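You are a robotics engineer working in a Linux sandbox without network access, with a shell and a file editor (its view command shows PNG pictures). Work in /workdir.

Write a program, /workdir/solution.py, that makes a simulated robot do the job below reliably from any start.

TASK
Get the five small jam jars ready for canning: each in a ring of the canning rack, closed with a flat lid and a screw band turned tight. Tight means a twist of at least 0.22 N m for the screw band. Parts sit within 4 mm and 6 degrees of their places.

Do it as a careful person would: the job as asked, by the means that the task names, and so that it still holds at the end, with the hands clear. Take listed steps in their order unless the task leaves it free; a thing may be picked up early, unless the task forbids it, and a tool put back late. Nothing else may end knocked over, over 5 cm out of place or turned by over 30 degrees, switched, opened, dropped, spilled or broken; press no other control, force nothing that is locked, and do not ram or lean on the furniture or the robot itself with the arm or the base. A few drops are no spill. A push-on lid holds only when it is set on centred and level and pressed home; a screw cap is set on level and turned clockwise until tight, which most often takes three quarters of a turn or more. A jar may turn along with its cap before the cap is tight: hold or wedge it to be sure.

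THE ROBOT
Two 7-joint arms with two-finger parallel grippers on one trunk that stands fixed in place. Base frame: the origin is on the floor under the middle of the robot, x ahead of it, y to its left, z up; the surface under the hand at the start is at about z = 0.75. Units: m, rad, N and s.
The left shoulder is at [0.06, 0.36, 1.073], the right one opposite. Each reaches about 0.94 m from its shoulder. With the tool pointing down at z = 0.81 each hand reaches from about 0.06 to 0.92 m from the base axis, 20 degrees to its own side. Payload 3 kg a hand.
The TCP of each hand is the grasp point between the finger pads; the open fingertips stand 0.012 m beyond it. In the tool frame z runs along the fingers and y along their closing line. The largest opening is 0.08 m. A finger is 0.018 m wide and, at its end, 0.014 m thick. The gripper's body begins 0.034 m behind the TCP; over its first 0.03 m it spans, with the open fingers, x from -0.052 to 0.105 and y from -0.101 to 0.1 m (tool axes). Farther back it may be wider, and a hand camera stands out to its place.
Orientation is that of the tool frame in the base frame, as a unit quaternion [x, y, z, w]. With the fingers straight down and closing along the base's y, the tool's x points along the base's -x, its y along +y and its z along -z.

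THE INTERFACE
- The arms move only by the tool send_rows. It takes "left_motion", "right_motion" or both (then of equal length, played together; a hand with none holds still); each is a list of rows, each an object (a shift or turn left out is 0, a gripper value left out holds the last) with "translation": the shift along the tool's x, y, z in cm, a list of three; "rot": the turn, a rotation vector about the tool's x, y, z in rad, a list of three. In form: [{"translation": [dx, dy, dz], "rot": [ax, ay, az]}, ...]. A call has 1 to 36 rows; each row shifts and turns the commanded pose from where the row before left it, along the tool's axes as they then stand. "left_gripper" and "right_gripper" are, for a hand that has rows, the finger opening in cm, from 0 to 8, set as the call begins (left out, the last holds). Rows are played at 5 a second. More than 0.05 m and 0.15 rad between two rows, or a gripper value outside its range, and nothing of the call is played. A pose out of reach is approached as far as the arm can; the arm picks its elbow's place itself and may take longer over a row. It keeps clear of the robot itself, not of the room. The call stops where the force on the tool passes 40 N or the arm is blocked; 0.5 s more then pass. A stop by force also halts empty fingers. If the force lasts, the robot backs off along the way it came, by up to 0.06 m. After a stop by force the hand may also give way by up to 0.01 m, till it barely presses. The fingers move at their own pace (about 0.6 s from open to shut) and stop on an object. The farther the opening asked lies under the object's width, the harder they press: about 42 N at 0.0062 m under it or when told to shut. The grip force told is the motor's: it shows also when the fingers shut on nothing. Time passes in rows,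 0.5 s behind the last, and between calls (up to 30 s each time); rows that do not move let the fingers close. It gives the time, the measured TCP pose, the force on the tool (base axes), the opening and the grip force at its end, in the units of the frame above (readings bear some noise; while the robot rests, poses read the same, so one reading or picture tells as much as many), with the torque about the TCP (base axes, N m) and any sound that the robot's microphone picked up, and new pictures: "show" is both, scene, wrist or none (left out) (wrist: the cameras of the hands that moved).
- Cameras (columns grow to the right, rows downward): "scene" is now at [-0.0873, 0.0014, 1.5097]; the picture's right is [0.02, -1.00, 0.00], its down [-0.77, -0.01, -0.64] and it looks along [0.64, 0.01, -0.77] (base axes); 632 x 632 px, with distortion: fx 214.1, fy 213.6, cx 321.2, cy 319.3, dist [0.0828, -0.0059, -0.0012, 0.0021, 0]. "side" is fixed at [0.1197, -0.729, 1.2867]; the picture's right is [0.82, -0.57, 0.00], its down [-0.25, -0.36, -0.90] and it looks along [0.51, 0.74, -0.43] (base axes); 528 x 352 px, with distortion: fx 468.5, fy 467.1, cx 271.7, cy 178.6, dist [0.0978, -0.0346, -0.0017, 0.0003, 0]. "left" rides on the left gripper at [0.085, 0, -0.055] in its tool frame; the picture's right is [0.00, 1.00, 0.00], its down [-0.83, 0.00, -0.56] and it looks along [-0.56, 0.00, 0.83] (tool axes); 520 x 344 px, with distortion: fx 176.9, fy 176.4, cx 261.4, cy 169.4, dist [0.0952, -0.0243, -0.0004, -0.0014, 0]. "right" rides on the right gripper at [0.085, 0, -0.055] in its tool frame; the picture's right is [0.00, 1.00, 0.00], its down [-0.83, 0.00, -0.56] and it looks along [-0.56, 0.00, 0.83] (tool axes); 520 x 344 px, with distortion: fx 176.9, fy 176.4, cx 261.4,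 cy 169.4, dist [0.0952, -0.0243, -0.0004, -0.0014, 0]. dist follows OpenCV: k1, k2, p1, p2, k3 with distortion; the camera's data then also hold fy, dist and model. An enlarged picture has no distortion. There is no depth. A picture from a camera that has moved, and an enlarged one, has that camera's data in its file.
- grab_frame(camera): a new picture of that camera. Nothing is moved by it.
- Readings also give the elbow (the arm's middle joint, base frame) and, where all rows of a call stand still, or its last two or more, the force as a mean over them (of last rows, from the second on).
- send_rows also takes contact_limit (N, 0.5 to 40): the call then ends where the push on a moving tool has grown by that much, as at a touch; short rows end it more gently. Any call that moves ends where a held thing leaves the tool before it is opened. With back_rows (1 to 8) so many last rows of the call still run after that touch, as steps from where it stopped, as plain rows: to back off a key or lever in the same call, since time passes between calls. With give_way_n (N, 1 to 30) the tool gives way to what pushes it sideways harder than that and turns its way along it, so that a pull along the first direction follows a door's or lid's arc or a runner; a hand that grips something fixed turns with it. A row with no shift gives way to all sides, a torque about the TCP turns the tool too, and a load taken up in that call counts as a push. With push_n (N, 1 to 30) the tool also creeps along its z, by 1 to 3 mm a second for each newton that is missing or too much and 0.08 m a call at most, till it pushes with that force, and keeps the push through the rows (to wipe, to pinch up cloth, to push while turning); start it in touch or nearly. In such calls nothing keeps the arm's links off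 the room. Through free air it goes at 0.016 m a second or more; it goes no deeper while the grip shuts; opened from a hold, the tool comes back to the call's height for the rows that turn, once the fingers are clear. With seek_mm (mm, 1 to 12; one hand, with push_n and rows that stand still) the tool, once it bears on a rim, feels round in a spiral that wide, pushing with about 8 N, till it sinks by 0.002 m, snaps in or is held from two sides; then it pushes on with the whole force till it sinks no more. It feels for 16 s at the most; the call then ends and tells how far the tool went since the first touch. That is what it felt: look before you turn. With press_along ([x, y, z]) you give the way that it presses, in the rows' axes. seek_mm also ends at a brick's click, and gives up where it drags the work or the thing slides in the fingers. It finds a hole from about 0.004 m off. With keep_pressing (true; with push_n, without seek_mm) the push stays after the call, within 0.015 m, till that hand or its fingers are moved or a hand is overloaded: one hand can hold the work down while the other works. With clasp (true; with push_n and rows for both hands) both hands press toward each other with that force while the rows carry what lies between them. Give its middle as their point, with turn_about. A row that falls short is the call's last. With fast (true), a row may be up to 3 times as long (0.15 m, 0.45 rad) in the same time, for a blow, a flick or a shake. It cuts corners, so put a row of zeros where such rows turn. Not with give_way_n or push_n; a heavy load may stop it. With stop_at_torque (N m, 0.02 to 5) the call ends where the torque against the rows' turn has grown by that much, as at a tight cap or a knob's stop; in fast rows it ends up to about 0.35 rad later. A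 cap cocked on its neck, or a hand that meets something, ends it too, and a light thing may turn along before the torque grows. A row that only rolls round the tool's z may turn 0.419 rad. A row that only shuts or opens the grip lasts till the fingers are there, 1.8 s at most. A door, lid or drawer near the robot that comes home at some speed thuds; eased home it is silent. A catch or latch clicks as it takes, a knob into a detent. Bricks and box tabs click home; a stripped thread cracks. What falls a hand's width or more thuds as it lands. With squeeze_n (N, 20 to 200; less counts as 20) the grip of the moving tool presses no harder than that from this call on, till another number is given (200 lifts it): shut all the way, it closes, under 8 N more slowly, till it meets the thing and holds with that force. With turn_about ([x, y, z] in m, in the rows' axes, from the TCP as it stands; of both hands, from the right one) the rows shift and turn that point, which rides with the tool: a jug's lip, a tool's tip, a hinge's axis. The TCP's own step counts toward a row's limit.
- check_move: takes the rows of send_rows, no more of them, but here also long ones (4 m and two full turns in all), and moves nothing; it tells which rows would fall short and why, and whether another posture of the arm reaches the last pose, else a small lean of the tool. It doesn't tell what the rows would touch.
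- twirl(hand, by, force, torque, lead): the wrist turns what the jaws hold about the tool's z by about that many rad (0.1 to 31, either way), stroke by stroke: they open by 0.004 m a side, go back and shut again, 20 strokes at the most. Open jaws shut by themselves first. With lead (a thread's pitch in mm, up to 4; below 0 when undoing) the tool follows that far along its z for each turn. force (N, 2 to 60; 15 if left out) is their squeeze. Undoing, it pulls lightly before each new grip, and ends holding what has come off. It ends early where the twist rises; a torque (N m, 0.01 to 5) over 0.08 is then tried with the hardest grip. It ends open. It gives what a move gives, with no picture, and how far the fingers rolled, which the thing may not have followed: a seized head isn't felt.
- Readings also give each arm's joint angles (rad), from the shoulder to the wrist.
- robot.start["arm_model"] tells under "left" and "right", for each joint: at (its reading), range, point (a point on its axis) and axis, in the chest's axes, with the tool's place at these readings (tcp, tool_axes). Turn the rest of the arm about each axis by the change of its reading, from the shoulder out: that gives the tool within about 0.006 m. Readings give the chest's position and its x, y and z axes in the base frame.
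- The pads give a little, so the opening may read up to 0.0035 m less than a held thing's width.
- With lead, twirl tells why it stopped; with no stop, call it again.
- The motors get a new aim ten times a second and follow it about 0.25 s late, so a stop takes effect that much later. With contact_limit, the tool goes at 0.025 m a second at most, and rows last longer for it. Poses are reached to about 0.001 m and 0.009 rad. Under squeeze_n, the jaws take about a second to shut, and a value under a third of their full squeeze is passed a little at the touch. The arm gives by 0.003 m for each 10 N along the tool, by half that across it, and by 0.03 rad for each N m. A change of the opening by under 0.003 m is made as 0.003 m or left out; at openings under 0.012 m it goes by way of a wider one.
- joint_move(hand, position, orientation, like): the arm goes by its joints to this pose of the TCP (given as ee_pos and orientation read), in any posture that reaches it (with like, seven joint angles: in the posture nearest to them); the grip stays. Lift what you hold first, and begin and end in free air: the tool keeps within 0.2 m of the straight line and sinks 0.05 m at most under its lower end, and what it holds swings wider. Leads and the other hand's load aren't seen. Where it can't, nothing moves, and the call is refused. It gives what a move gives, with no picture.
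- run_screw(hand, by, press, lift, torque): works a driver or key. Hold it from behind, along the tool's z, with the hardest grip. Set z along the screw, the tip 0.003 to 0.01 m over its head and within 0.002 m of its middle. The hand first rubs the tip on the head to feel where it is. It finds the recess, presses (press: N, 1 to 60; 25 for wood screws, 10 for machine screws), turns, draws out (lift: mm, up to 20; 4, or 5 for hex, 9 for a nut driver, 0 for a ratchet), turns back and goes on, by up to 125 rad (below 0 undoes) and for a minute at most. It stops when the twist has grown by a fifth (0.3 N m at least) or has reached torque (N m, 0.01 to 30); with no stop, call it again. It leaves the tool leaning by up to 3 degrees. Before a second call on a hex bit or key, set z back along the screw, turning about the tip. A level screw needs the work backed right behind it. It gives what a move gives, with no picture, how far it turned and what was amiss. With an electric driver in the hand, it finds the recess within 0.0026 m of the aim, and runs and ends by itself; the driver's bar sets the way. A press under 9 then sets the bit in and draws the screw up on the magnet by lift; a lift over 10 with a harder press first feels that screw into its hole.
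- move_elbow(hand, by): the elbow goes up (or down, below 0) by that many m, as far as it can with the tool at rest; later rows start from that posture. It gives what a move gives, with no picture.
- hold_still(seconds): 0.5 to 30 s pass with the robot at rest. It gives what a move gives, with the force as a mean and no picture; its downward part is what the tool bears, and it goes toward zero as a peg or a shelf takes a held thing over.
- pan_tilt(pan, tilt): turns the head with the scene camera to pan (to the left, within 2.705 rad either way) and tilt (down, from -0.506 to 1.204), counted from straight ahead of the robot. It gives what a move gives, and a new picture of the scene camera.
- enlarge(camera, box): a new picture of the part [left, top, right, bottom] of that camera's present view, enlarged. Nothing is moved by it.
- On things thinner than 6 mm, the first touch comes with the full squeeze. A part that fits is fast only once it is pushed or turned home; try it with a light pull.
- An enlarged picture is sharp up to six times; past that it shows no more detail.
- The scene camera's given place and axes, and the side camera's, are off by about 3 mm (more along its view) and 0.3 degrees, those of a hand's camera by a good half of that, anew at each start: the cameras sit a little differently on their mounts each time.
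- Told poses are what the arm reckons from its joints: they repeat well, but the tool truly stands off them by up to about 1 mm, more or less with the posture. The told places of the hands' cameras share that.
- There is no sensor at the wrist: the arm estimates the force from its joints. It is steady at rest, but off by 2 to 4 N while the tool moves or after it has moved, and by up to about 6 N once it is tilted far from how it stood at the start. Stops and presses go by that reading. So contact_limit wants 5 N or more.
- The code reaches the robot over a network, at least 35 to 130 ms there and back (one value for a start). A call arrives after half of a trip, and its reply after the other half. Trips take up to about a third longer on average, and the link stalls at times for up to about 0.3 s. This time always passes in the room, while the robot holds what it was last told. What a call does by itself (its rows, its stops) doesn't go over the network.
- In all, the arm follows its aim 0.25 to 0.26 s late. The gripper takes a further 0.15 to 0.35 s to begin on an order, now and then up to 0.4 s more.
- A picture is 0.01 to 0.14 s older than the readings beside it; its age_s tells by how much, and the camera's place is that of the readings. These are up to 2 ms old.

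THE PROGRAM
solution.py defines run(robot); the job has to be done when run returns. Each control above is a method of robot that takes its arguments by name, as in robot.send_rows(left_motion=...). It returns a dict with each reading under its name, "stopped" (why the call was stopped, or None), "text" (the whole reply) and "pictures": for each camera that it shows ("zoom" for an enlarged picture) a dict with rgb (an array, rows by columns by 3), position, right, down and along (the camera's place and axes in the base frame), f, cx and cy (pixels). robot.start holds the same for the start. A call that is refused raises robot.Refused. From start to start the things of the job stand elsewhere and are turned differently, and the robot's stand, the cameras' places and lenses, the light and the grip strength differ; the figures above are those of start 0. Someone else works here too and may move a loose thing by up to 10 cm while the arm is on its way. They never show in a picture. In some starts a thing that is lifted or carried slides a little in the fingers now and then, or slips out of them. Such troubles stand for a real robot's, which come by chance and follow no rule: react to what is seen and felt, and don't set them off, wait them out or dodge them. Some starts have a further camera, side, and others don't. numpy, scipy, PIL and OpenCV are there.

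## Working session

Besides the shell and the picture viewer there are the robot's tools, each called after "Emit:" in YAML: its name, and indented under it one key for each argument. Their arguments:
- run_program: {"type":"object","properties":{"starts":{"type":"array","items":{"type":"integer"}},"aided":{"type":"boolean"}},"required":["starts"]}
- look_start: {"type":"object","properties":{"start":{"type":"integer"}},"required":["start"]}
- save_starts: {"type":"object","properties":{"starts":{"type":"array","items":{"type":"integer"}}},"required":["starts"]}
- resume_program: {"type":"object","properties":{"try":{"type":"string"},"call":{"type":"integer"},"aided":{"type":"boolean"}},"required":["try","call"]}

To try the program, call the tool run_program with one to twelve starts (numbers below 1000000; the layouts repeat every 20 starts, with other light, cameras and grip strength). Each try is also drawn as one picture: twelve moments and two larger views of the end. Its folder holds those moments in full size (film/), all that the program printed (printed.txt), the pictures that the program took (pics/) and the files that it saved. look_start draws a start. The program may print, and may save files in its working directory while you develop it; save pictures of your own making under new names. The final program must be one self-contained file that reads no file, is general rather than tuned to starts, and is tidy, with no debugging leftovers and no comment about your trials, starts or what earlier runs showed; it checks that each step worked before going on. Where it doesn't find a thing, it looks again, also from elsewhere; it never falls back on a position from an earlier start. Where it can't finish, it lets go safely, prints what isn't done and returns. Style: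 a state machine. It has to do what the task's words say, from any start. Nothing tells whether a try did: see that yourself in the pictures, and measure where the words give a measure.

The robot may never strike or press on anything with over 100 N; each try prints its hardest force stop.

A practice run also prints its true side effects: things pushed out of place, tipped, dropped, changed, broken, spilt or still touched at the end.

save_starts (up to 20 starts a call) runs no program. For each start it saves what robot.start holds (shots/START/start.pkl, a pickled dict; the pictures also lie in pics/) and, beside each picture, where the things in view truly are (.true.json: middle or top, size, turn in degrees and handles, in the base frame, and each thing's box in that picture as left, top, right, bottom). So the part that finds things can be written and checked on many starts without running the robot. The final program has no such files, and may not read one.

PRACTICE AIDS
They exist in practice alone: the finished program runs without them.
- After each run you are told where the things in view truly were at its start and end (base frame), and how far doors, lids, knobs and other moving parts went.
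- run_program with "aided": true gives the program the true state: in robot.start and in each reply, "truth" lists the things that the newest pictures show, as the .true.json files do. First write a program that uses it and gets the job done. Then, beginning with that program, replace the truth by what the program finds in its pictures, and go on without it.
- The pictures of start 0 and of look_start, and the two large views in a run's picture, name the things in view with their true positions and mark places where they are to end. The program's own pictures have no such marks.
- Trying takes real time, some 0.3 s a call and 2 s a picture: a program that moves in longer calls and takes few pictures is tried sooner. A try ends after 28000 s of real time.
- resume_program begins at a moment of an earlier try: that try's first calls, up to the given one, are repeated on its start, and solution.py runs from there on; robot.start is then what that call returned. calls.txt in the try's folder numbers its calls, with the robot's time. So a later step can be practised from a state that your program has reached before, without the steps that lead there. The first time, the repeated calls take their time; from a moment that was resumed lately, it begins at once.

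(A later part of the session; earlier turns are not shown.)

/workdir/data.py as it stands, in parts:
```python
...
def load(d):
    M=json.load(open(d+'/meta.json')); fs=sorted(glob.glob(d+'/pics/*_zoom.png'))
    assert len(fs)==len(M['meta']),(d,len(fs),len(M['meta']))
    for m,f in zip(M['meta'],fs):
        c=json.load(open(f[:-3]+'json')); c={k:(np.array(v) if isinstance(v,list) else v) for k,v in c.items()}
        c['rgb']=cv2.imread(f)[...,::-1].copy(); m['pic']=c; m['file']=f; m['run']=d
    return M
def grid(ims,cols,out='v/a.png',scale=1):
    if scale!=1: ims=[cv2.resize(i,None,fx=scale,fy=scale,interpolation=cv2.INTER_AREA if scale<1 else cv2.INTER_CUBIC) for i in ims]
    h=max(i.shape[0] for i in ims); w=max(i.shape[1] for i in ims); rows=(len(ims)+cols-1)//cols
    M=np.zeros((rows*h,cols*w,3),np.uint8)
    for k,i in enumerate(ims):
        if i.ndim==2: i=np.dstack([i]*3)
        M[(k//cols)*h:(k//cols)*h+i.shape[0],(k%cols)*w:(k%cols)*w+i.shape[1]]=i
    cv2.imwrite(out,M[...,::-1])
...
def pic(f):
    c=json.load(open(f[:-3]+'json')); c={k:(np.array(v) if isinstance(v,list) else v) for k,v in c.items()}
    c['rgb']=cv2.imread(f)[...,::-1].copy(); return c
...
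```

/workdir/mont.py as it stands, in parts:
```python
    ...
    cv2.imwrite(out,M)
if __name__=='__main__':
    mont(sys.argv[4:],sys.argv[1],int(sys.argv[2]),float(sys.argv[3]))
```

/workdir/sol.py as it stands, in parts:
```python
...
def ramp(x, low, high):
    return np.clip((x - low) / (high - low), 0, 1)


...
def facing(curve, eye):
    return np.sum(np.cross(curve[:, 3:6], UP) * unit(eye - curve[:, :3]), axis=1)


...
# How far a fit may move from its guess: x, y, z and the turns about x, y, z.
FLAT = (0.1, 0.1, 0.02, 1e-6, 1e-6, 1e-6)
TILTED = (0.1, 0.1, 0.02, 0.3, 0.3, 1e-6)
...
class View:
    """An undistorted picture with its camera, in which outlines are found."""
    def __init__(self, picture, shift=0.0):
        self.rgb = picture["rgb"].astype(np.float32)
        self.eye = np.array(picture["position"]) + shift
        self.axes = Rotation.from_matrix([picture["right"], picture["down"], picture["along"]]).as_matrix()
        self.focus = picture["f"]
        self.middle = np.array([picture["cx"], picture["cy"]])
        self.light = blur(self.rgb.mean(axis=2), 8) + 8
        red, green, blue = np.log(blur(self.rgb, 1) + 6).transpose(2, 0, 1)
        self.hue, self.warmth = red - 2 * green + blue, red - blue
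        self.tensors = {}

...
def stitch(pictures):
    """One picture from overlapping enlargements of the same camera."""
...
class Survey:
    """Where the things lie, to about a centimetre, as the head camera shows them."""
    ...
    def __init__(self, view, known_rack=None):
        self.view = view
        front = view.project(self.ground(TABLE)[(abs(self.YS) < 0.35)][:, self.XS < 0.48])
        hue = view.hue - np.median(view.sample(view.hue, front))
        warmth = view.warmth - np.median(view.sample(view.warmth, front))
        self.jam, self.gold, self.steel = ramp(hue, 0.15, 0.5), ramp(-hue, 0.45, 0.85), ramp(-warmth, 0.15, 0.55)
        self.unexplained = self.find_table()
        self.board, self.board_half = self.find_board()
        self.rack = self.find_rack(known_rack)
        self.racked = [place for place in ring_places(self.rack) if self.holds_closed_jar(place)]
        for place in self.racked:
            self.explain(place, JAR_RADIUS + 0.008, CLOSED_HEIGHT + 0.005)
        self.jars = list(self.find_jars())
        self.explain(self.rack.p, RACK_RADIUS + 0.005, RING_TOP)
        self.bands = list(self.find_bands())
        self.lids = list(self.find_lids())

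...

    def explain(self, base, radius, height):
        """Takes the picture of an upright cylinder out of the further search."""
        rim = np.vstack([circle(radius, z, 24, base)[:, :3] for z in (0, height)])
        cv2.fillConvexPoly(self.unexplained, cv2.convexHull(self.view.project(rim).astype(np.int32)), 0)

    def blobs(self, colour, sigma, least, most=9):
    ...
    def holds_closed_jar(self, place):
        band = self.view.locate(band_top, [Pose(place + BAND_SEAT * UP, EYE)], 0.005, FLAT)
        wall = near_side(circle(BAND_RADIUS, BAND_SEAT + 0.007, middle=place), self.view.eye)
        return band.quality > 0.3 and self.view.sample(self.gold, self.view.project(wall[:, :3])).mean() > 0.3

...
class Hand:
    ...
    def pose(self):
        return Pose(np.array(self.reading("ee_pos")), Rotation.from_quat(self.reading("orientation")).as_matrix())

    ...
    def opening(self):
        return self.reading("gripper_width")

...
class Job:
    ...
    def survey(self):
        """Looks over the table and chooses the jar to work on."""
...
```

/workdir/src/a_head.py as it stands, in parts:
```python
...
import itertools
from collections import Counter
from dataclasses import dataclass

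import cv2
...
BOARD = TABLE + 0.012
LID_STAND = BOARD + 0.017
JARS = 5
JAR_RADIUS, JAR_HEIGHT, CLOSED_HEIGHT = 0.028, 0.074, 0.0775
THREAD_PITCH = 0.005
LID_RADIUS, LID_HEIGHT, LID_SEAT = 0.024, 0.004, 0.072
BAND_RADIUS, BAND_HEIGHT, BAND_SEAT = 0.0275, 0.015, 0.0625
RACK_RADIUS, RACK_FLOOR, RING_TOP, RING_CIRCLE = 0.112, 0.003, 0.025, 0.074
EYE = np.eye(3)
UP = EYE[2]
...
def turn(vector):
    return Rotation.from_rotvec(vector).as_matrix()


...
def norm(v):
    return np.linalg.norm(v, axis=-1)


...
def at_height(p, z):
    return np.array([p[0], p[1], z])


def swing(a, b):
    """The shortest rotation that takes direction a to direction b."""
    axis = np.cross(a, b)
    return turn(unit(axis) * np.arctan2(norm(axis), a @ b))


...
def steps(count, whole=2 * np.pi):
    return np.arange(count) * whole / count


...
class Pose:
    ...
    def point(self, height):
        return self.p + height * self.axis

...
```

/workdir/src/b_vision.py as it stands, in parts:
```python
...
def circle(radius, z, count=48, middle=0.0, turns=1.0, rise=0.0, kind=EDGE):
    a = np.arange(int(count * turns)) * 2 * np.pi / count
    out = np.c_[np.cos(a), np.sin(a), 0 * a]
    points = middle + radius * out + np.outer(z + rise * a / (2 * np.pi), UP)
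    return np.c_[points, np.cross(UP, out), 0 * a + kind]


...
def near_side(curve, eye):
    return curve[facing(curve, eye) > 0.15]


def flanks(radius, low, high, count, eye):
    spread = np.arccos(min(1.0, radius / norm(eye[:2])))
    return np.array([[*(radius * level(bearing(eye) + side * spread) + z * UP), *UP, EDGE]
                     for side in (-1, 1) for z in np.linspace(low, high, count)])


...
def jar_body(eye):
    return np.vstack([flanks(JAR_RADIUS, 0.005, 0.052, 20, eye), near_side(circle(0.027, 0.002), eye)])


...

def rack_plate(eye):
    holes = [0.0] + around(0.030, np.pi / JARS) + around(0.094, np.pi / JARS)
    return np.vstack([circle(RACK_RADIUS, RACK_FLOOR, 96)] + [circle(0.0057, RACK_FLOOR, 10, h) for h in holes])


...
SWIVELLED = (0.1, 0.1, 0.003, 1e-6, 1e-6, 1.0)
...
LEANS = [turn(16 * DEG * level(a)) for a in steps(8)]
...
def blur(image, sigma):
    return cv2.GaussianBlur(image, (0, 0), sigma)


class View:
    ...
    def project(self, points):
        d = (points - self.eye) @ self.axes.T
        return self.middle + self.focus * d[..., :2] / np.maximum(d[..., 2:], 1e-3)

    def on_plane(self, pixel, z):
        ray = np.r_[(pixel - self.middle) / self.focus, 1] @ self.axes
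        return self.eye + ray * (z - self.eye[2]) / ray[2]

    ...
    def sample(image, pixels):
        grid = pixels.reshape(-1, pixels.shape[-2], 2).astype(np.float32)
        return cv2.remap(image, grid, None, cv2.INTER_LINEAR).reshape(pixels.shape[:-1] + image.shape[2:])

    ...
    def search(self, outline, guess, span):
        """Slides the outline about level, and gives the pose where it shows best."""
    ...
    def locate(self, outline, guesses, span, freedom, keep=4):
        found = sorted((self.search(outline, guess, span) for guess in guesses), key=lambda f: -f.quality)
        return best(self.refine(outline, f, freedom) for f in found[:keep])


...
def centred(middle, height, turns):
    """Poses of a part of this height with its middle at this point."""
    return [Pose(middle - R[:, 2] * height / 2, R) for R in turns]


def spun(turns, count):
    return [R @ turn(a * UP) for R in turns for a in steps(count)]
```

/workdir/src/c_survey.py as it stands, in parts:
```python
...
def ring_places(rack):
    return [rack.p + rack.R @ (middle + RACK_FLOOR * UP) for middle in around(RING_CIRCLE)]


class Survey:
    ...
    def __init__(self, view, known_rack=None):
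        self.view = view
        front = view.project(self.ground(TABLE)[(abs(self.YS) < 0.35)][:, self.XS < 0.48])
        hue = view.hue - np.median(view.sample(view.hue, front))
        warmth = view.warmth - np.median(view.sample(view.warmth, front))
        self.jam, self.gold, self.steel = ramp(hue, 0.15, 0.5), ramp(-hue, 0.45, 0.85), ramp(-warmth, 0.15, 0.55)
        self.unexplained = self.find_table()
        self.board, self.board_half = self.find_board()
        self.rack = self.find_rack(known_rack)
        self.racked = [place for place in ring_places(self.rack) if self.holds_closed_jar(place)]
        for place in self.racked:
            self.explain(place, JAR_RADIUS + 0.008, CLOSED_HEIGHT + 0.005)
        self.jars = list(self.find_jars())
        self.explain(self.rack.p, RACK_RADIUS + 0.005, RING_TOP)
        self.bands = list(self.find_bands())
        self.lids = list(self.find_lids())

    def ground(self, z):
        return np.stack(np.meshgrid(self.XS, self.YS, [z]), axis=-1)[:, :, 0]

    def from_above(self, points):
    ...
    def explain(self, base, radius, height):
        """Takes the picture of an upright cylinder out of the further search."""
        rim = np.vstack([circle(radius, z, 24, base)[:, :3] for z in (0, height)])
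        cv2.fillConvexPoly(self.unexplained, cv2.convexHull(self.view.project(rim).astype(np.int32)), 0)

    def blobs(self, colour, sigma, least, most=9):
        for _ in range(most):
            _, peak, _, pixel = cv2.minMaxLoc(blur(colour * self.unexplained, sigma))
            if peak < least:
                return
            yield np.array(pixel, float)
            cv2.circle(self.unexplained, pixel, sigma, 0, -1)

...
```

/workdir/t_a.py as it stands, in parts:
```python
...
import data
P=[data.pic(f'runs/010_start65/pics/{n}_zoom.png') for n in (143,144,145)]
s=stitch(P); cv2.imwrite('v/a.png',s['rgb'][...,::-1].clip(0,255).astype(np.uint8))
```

```bash
cd /workdir; cp -r src src_v1; python - <<'E'
import re
a=open('src/a_head.py').read()
a=a.replace('''from collections import Counter
from dataclasses import dataclass
''','''from dataclasses import dataclass, replace
''')
a=a.replace('''JAR_RADIUS, JAR_HEIGHT, CLOSED_HEIGHT = 0.028, 0.074, 0.0775
''','''JAR_RADIUS, JAR_HEIGHT, CLOSED_HEIGHT = 0.028, 0.074, 0.0775
''')
a=a.rstrip('\n')+'''

    def upright(self):
        return Pose(self.p, swing(self.axis, UP) @ self.R, self.quality)


@dataclass(frozen=True)
class Part:
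    """A kind of part and how it is taken: the TCP's height over its underside, the width read, the opening."""
    name: str
    radius: float
    height: float
    grip_height: float
    width: float
    opening: float


OPEN_JAR = Part("open jar", JAR_RADIUS, JAR_HEIGHT, 0.050, 0.0555, 0.074)
LIDDED_JAR = replace(OPEN_JAR, name="jar with a lid", height=LID_SEAT + LID_HEIGHT)
CLOSED_JAR = replace(OPEN_JAR, name="closed jar", height=CLOSED_HEIGHT)
JAR_BY_BAND = replace(CLOSED_JAR, grip_height=0.076, width=0.0538, opening=0.068)
LID = Part("lid", LID_RADIUS, LID_HEIGHT, 0.011, 0.047, 0.062)
FLAT_LID = replace(LID, grip_height=0.0125)
BAND = Part("band", BAND_RADIUS, BAND_HEIGHT, BAND_HEIGHT, 0.0538, 0.066)


@dataclass(eq=False)
class Thing:
    """A part on the table.  Of a jar that does not stand, the survey knows only the middle."""
    part: Part
    pose: Pose
    stands: bool = True

    @property
    def middle(self):
        return self.pose.point(self.part.height / 2)
'''
open('src/a_head.py','w').write(a)

b=open('src/b_vision.py').read()
b=b.replace('''def rack_plate(eye):''','''def raised(outline, height):
    return lambda eye: outline(eye - height * UP) + np.r_[height * UP, 0, 0, 0, 0]


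lidded_top, closed_top = raised(lid_top, LID_SEAT), raised(band_top, BAND_SEAT)


def closed_side(eye):
    rims = [near_side(circle(0.0268, z), eye) for z in (BAND_SEAT, CLOSED_HEIGHT)]
    return np.vstack([jar_body(eye), flanks(0.0268, BAND_SEAT, CLOSED_HEIGHT, 8, eye)] + rims)


def rack_plate(eye):''')
open('src/b_vision.py','w').write(b)

c=open('src/c_survey.py').read()
i=c.index('        self.racked = ['); j=c.index('    def ground(')
c=c[:i]+'''        self.racked = [place for place in ring_places(self.rack) if self.holds_closed_jar(place)]
        for place in self.racked:
            self.explain(place, JAR_RADIUS + 0.008, CLOSED_HEIGHT + 0.005)
        self.things = [*self.find_closed_jars(), *self.find_other_jars(), *self.find_bands()]
        self.explain(self.rack.p, RACK_RADIUS + 0.005, RING_TOP)
        self.things += self.find_lids()

    def all(self, part):
        return [thing for thing in self.things if thing.part == part]

'''+c[j:]
i=c.index('    def blobs(')
c=c[:i]+'''    def blobs(self, colour, sigma, least, most=12):
        """The middles of the unexplained patches of this colour, the strongest first."""
        left = np.ones_like(colour)
        for _ in range(most):
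            _, peak, _, pixel = cv2.minMaxLoc(blur(colour * left * self.unexplained, sigma))
            if peak < least:
                return
            yield np.array(pixel, float)
            cv2.circle(left, pixel, 2 * sigma, 0, -1)

    def share(self, colour, curve):
        return self.view.sample(colour, self.view.project(curve[:, :3])).mean()

    def seen_at(self, pixel, height):
        """The point that shows at this pixel, so high over the table or the board."""
        floor = self.floor(self.view.on_plane(pixel, BOARD + height))
        return self.view.on_plane(pixel, floor + height)

    def find_rack(self, known):
        turns = [turn(a * UP) for a in steps(12, 2 * np.pi / JARS)]
        if known is not None:
            rack = self.view.locate(rack_plate, [Pose(at_height(known.p, BOARD), known.R)], 0.02, SWIVELLED)
            if rack.quality > 0.25:
                return rack
        pixel = cv2.minMaxLoc(blur((self.steel - cv2.blur(self.steel, (351, 351))) * self.unexplained, 40))[3]
        middle = self.view.search(lambda eye: circle(RACK_RADIUS, RACK_FLOOR),
                                  Pose(self.view.on_plane(np.array(pixel), BOARD), EYE), 0.08).p
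        return self.view.locate(rack_plate, [Pose(middle, R) for R in turns], 0.006, SWIVELLED)

    def shows_closed(self, jar):
        """Whether there is steel within gold on top of this jar."""
        return (jar.quality > 0.25 and self.share(self.gold, circle(0.024, CLOSED_HEIGHT, 24, jar.p)) > 0.25
                and self.share(self.steel, circle(0.011, CLOSED_HEIGHT, 12, jar.p)) > 0.5)

    def holds_closed_jar(self, place):
        jar = self.view.locate(closed_top, [Pose(place, EYE)], 0.005, LEVEL)
        return self.shows_closed(jar) and norm(jar.p - place) < 0.009

    def standing_jar(self, part, jar):
        self.explain(jar.p, JAR_RADIUS + 0.006, part.height + 0.005)
        return Thing(part, jar)

    def find_closed_jars(self):
        for pixel in self.blobs(self.gold, 14, 0.12):
            guess = Pose(self.seen_at(pixel, 0.072) - 0.072 * UP, EYE)
            jar = self.view.locate(closed_top, [guess], 0.027, LEVEL)
            if self.shows_closed(jar) and self.share(self.dark, near_side(circle(0.028, 0.052, 24, jar.p), self.view.eye)) > 0.3:
                yield self.standing_jar(CLOSED_JAR, jar)

    def find_other_jars(self):
        for pixel in self.blobs(self.jam, 12, 0.22):
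            guesses = centred(self.seen_at(pixel, 0.055) - 0.018 * UP, JAR_HEIGHT, spun([EYE], 4))
            jar = self.view.locate(jar_mouth, guesses, 0.03, LEVEL, keep=2)
            if jar.quality > 0.33 and self.share(self.jam * self.unexplained, circle(0.012, 0.0675, 12, jar.p)) > 0.6:
                yield self.standing_jar(OPEN_JAR, jar)
                continue
            rows, columns = np.indices(self.jam.shape)
            for _ in range(3):
                weight = self.jam * self.unexplained * (np.hypot(columns - pixel[0], rows - pixel[1]) < 48)
                pixel = np.array([np.sum(weight * columns), np.sum(weight * rows)]) / weight.sum()
            middle = self.seen_at(pixel, 0.035)
            self.explain(middle - 0.025 * UP, 0.048, 0.05)
            yield Thing(OPEN_JAR, Pose(middle - 0.035 * UP, EYE), stands=False)

    def find_bands(self):
        for pixel in self.blobs(self.gold, 14, 0.12):
            middle = self.seen_at(pixel, BAND_HEIGHT / 2)
            band = self.view.locate(band_top, centred(middle, BAND_HEIGHT, [EYE] + LEANS), 0.027,
                                    (0.1, 0.1, 0.001, 0.2, 0.2, 1e-6))
            self.explain(band.p if band.quality > 0.22 else middle, BAND_RADIUS + 0.006, BAND_HEIGHT + 0.002)
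            if band.quality > 0.22:
                yield Thing(BAND, band)

    def find_lids(self):
        for pixel in self.blobs(self.steel - cv2.blur(self.steel * self.unexplained, (121, 121)), 10, 0.25):
            lid = self.view.locate(lambda eye: circle(LID_RADIUS, LID_HEIGHT), [Pose(self.view.on_plane(pixel, LID_STAND), EYE)], 0.015, LEVEL)
            if lid.quality > 0.22:
                middle = self.view.project(lid.point(LID_HEIGHT))
                jar = Pose(self.seen_at(middle, LIDDED_JAR.height) - LIDDED_JAR.height * UP, EYE)
                wall = np.vstack([near_side(circle(0.028, z, 24, jar.p), self.view.eye) for z in (0.012, 0.052)])
                if self.share(self.dark, wall) > 0.5:
                    yield self.standing_jar(LIDDED_JAR, jar)
                    continue
                yield Thing(LID, lid)
            self.explain(lid.p, LID_RADIUS + 0.006, LID_HEIGHT)
'''
open('src/c_survey.py','w').write(c)
E
grep -n "self.jam, self.gold" src/c_survey.py
```

```text
33:        self.jam, self.gold, self.steel = ramp(hue, 0.15, 0.5), ramp(-hue, 0.45, 0.85), ramp(-warmth, 0.15, 0.55)
```

```bash
cd /workdir; python - <<'E'
c=open('src/c_survey.py').read()
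c=c.replace('''        hue = view.hue - np.median(view.sample(view.hue, front))
        warmth = view.warmth - np.median(view.sample(view.warmth, front))
        self.jam, self.gold, self.steel = ramp(hue, 0.15, 0.5), ramp(-hue, 0.45, 0.85), ramp(-warmth, 0.15, 0.55)
''','''        hue, warmth, green = (image - np.median(view.sample(image, front)) for image in (view.hue, view.warmth, view.green))
        self.jam, self.gold, self.steel = ramp(hue, 0.15, 0.5), ramp(-hue, 0.45, 0.85), ramp(-warmth, 0.15, 0.55)
        self.dark = np.maximum(self.jam, ramp(-green, 0.3, 0.7))
''')
c=c.replace('''        self.things = [*self.find_closed_jars(), *self.find_other_jars(), *self.find_bands()]
        self.explain(self.rack.p, RACK_RADIUS + 0.005, RING_TOP)
        self.things += self.find_lids()
''','''        self.things = [*self.find_closed_jars(), *self.find_open_jars(), *self.find_lidded_jars(),
                       *self.find_fallen_jars(), *self.find_bands(), *self.find_lids()]
''')
i=c.index('    def find_other_jars(')
c=c[:i]+'''    def find_open_jars(self):
        for pixel in self.blobs(self.jam, 12, 0.22):
            guesses = centred(self.seen_at(pixel, 0.055) - 0.018 * UP, JAR_HEIGHT, spun([EYE], 4))
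            jar = self.view.locate(jar_mouth, guesses, 0.03, LEVEL, keep=2)
            if jar.quality > 0.33 and self.share(self.jam * self.unexplained, circle(0.012, 0.0675, 12, jar.p)) > 0.6:
                yield self.standing_jar(OPEN_JAR, jar)

    def steel_discs(self):
        """The lids off the rack, as if all lay on their stands."""
        off_rack = self.steel * self.without(np.ones_like(self.steel), self.rack.p, RACK_RADIUS + 0.005, RING_TOP)
        for pixel in self.blobs(off_rack - cv2.blur(off_rack * self.unexplained, (121, 121)), 10, 0.25):
            guess = Pose(self.view.on_plane(pixel, LID_STAND), EYE)
            lid = self.view.locate(lambda eye: circle(LID_RADIUS, LID_HEIGHT), [guess], 0.015, (0.1, 0.1, 0.03, 1e-6, 1e-6, 1e-6))
            if lid.quality > 0.22:
                yield self.view.project(lid.point(LID_HEIGHT)), lid.quality

    def find_lidded_jars(self):
        for pixel, quality in self.steel_discs():
            jar = Pose(self.seen_at(pixel, LIDDED_JAR.height) - LIDDED_JAR.height * UP, EYE, quality)
            if self.shows_jam_under(jar):
                yield self.standing_jar(LIDDED_JAR, jar)

    def find_fallen_jars(self):
        rows, columns = np.indices(self.jam.shape)
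        for pixel in self.blobs(self.jam, 12, 0.22):
            for _ in range(3):
                weight = self.jam * self.unexplained * (np.hypot(columns - pixel[0], rows - pixel[1]) < 48)
                pixel = np.array([np.sum(weight * columns), np.sum(weight * rows)]) / weight.sum()
            middle = self.seen_at(pixel, 0.035)
            self.explain(middle - 0.025 * UP, 0.048, 0.05)
            yield Thing(OPEN_JAR, Pose(middle - 0.035 * UP, EYE), stands=False)

    def find_bands(self):
        for pixel in self.blobs(self.gold, 14, 0.12):
            middle = self.seen_at(pixel, BAND_HEIGHT / 2)
            band = self.view.locate(band_top, centred(middle, BAND_HEIGHT, [EYE] + LEANS), 0.027,
                                    (0.1, 0.1, 0.001, 0.2, 0.2, 1e-6))
            if band.quality > 0.22:
                self.explain(band.p, BAND_RADIUS + 0.006, BAND_HEIGHT + 0.002)
                yield Thing(BAND, band)

    def find_lids(self):
        for pixel, quality in self.steel_discs():
            lid = Pose(self.view.on_plane(pixel, LID_STAND + LID_HEIGHT) - LID_HEIGHT * UP, EYE, quality)
            self.explain(lid.p, LID_RADIUS + 0.006, LID_HEIGHT)
            yield Thing(LID, lid)
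'''
c=c.replace('''    def explain(self, base, radius, height):
        """Takes the picture of an upright cylinder out of the further search."""
        rim = np.vstack([circle(radius, z, 24, base)[:, :3] for z in (0, height)])
        cv2.fillConvexPoly(self.unexplained, cv2.convexHull(self.view.project(rim).astype(np.int32)), 0)
''','''    def without(self, mask, base, radius, height):
        rim = np.vstack([circle(radius, z, 24, base)[:, :3] for z in (0, height)])
        return cv2.fillConvexPoly(mask, cv2.convexHull(self.view.project(rim).astype(np.int32)), 0)

    def explain(self, base, radius, height):
        """Takes the picture of an upright cylinder out of the further search."""
        self.without(self.unexplained, base, radius, height)
''')
c=c.replace('''            if self.shows_closed(jar) and self.share(self.dark, near_side(circle(0.028, 0.052, 24, jar.p), self.view.eye)) > 0.3:
''','''            if self.shows_closed(jar) and self.shows_jam_under(jar):
''')
c=c.replace('''    def holds_closed_jar(''','''    def shows_jam_under(self, jar):
        wall = np.vstack([circle(JAR_RADIUS, z, 24) for z in (0.008, 0.045, 0.054)])
        wall = wall[facing(wall, self.view.eye - jar.p) > 0.3]
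        return self.share(self.dark * self.unexplained, wall[:, :3] + jar.p) > 0.4

    def holds_closed_jar(''')
c=c.replace('''        wall = near_side''','''        wall = near_side''')
open('src/c_survey.py','w').write(c)
b=open('src/b_vision.py').read()
b=b.replace('''        self.hue, self.warmth = red - 2 * green + blue, red - blue
''','''        self.hue, self.warmth, self.green = red - 2 * green + blue, red - blue, green
''')
b=b.replace('''FLAT = (''','''LEVEL = (0.1, 0.1, 0.001, 1e-6, 1e-6, 1e-6)
FLAT = (''')
open('src/b_vision.py','w').write(b)
E
cat > ts1.py <<'E'
from sol import *
import pickle,glob,time,data
def report(s,T,tag):
    out=[tag]
    for name,L in(('rack',[Thing(Part('r',0,0.024,0,0,0),s.rack)]),('jar',s.all(OPEN_JAR)),('jar',s.all(LIDDED_JAR)),('jar',s.all(CLOSED_JAR)),('band',s.all(BAND)),('lid',s.all(LID))):
        tt=[t for t in T if name in t['name']]; o=[]
        for x in L:
            t=min(tt,key=lambda t:norm(x.middle[:2]-t['centre'][:2])); e=norm(x.middle[:2]-t['centre'][:2])*1000
            o.append('%d/%d%s'%(e,x.pose.quality*100,'t' if t['tilt'] else ''))
        if L: out.append('%s%d[%s]'%(L[0].part.name[:6],len(L),' '.join(o)))
    print(*out,len(s.racked))
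if __name__=='__main__':
  for d in sorted(glob.glob('runs/009_*')):
    S=pickle.load(open(d+'/survey.pkl','rb')); t0=time.time(); s=Survey(View(stitch(S['pics']))); report(s,S['truth'],d[-2:]+' %.1fs'%(time.time()-t0))
  P=[data.pic(f'runs/010_start65/pics/{n}_zoom.png') for n in (143,144,145)]
  s=Survey(View(stitch(P))); print([(t.part.name,t.pose.p.round(3),round(t.pose.quality,2)) for t in s.things])
  data.grid([(np.dstack([s.gold,s.dark,s.steel])*255).astype(np.uint8)],1,scale=0.6)
E
cat src/[a-e]_*.py > sol.py; python ts1.py
```

```text
40 6.3s r1[5/46] open j5[5/67 7/58 5/68 7/76 3/0t] band5[11/46t 3/40 4/47 4/39 4/45] lid5[4/53 4/58 4/55 4/56 4/57] 0
41 5.6s r1[3/50] open j4[6/75 5/66 6/68 5/70] jar wi1[34/24t] band5[4/40 5/43 3/74 3/69 4/67] lid5[3/71 5/62 4/72 4/74 3/75] 0
42 5.7s r1[2/47] open j5[4/64 3/52 2/74 1/0t 4/0t] band5[4/53 2/48 5/61 1/60 3/67] lid5[3/72 2/69 2/72 1/75 1/67] 0
44 5.1s r1[8/39] open j5[10/67 9/64 10/70 10/72 25/0t] band5[10/41 11/43 9/40 9/36 9/37] lid5[8/44 8/47 8/45 8/45 7/50] 0
46 5.4s r1[3/48] open j4[7/66 6/60 7/65 5/43] jar wi1[24/33t] band5[5/43t 2/70 3/45 2/70 1/49] lid5[2/78 2/75 2/79 2/70 2/70] 0
49 4.9s r1[5/51] open j4[5/73 6/59 6/69 6/69] jar wi1[36/26t] band5[8/38 6/66 8/55 6/74 7/75] lid5[6/84 6/82 6/82 6/84 6/66] 0
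50 5.0s r1[3/50] open j5[1/65 2/70 1/72 14/63 4/0t] band5[4/66 4/67 4/46 4/63 4/47] lid5[4/73 3/78 4/73 3/68 3/62] 0
51 5.0s r1[5/41] open j5[7/56 7/58 8/68 9/68 5/0t] band5[2/38 8/58t 3/46 2/62 2/66] lid5[2/66 3/58 3/53 3/65 4/61] 0
52 4.7s r1[3/42] open j5[4/72 5/57 7/44 5/46 6/66] band5[4/43t 14/43 12/50 13/43 16/52] lid5[13/54 11/61 10/62 9/66 12/62] 0
56 5.0s r1[2/38] open j5[4/67 5/59 6/65 4/70 10/0t] band5[3/65 2/74 2/67 2/68 3/71] lid5[2/77 2/73 2/72 2/72 3/60] 0
[('open jar', array([0.507, 0.261, 0.762]), np.float64(0.63)), ('open jar', array([0.629, 0.381, 0.762]), np.float64(0.65)), ('open jar', array([0.774, 0.168, 0.762]), np.float64(0.71)), ('open jar', array([0.754, 0.272, 0.762]), np.float64(0.7)), ('band', array([ 0.771, -0.19 ,  0.762]), np.float64(0.52)), ('band', array([ 0.786, -0.293,  0.762]), np.float64(0.43)), ('band', array([ 0.455, -0.161,  0.75 ]), np.float64(0.4)), ('band', array([ 0.697, -0.381,  0.762]), np.float64(0.69)), ('lid', array([ 0.538, -0.171,  0.779]), np.float64(0.7)), ('lid', array([ 0.543, -0.397,  0.779]), np.float64(0.7)), ('lid', array([ 0.541, -0.321,  0.779]), np.float64(0.77)), ('lid', array([ 0.54 , -0.246,  0.779]), np.float64(0.71)), ('lid', array([ 0.424, -0.482,  0.779]), np.float64(0.25))]
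```

```bash
cd /workdir; cat > t_a.py <<'E'
from sol import *
import data
P=[data.pic(f'runs/010_start65/pics/{n}_zoom.png') for n in (143,144,145)]
sh=Survey.share
def share(self,colour,curve):
    r=sh(self,colour,curve); print('share',[k for k in('gold','steel','jam') if getattr(self,k) is colour],curve[:,:3].mean(0).round(3),round(r,2)); return r
Survey.share=share
lo=View.locate
def loc(self,o,*a,**k):
    r=lo(self,o,*a,**k); print(r.p.round(3),round(r.quality,2)); return r
View.locate=loc
Survey.find_open_jars=Survey.find_lidded_jars=Survey.find_bands=Survey.find_lids=lambda s:[]
Survey.holds_closed_jar=lambda s,p:False
s=Survey(View(stitch(P)))
data.grid([(np.dstack([s.gold,s.dark,s.steel])*255).astype(np.uint8)[100:560,400:1300]],1)
E
python t_a.py
```

```text
[ 0.693 -0.001  0.763] 0.5
[ 0.702 -0.174  0.762] 0.28
share ['gold'] [ 0.702 -0.174  0.839] 0.12
[ 0.714 -0.269  0.762] 0.26
share ['gold'] [ 0.714 -0.269  0.839] 0.08
[ 0.406 -0.149  0.75 ] 0.43
share ['gold'] [ 0.406 -0.149  0.827] 0.17
[ 0.632 -0.347  0.762] 0.26
share ['gold'] [ 0.632 -0.347  0.839] 0.03
```

View /workdir/v/a.png

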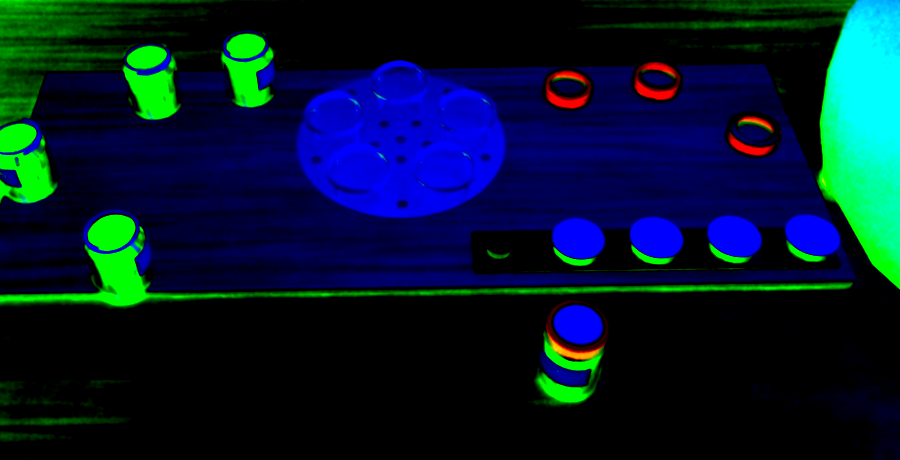

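```bash
cd /workdir; python - <<'E'
c=open('src/c_survey.py').read()
i=c.index('    def shows_closed('); j=c.index('    def holds_closed_jar(')
c=c[:i]+'''    def wall_share(self, colour, jar, heights):
        wall = np.vstack([circle(JAR_RADIUS, z, 24) for z in heights])
        return self.share(colour, wall[facing(wall, self.view.eye - jar.p) > 0.3, :3] + jar.p)

    def shows_lid(self, jar):
        return jar.quality > 0.25 and self.share(self.steel, circle(0.011, CLOSED_HEIGHT, 12, jar.p)) > 0.6

    def shows_closed(self, jar):
        return self.shows_lid(jar) and self.wall_share(self.gold, jar, [BAND_SEAT + 0.008]) > 0.3

    def shows_jam(self, jar):
        return self.wall_share(self.dark * self.unexplained, jar, [0.008, 0.045, 0.054]) > 0.4

'''+c[j:]
c=c.replace('shows_jam_under','shows_jam')
c=c.replace('''            if self.shows_jam(jar):
''','''            if quality > 0.33 and self.shows_lid(jar) and self.shows_jam(jar):
''')
open('src/c_survey.py','w').write(c)
E
cat src/[a-e]_*.py > sol.py; python ts1.py | cut -c1-400 | sed -n '2p;5p;6p;11p'
```

```text
41 5.8s r1[3/50] open j5[6/75 5/66 6/68 5/70 7/0t] band5[4/40 5/43 3/74 3/69 4/67] lid5[3/71 5/62 4/72 4/74 3/75] 0
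46 5.4s r1[3/48] open j4[7/66 6/60 7/65 5/43] jar wi1[24/33t] band5[5/43t 2/70 3/45 2/70 1/49] lid5[2/78 2/75 2/79 2/70 2/70] 0
49 6.7s r1[5/51] open j5[5/73 6/59 6/69 6/69 7/0t] band5[8/38 6/66 8/55 6/74 7/75] lid5[6/84 6/82 6/82 6/84 6/66] 0
[('closed jar', array([ 0.406, -0.149,  0.75 ]), np.float64(0.43)), ('open jar', array([0.507, 0.261, 0.762]), np.float64(0.63)), ('open jar', array([0.629, 0.381, 0.762]), np.float64(0.65)), ('open jar', array([0.774, 0.168, 0.762]), np.float64(0.71)), ('open jar', array([0.754, 0.272, 0.762]), np.float64(0.7)), ('band', array([ 0.771, -0.19 ,  0.762]), np.float64(0.52)), ('band', array([ 0.786, 
```

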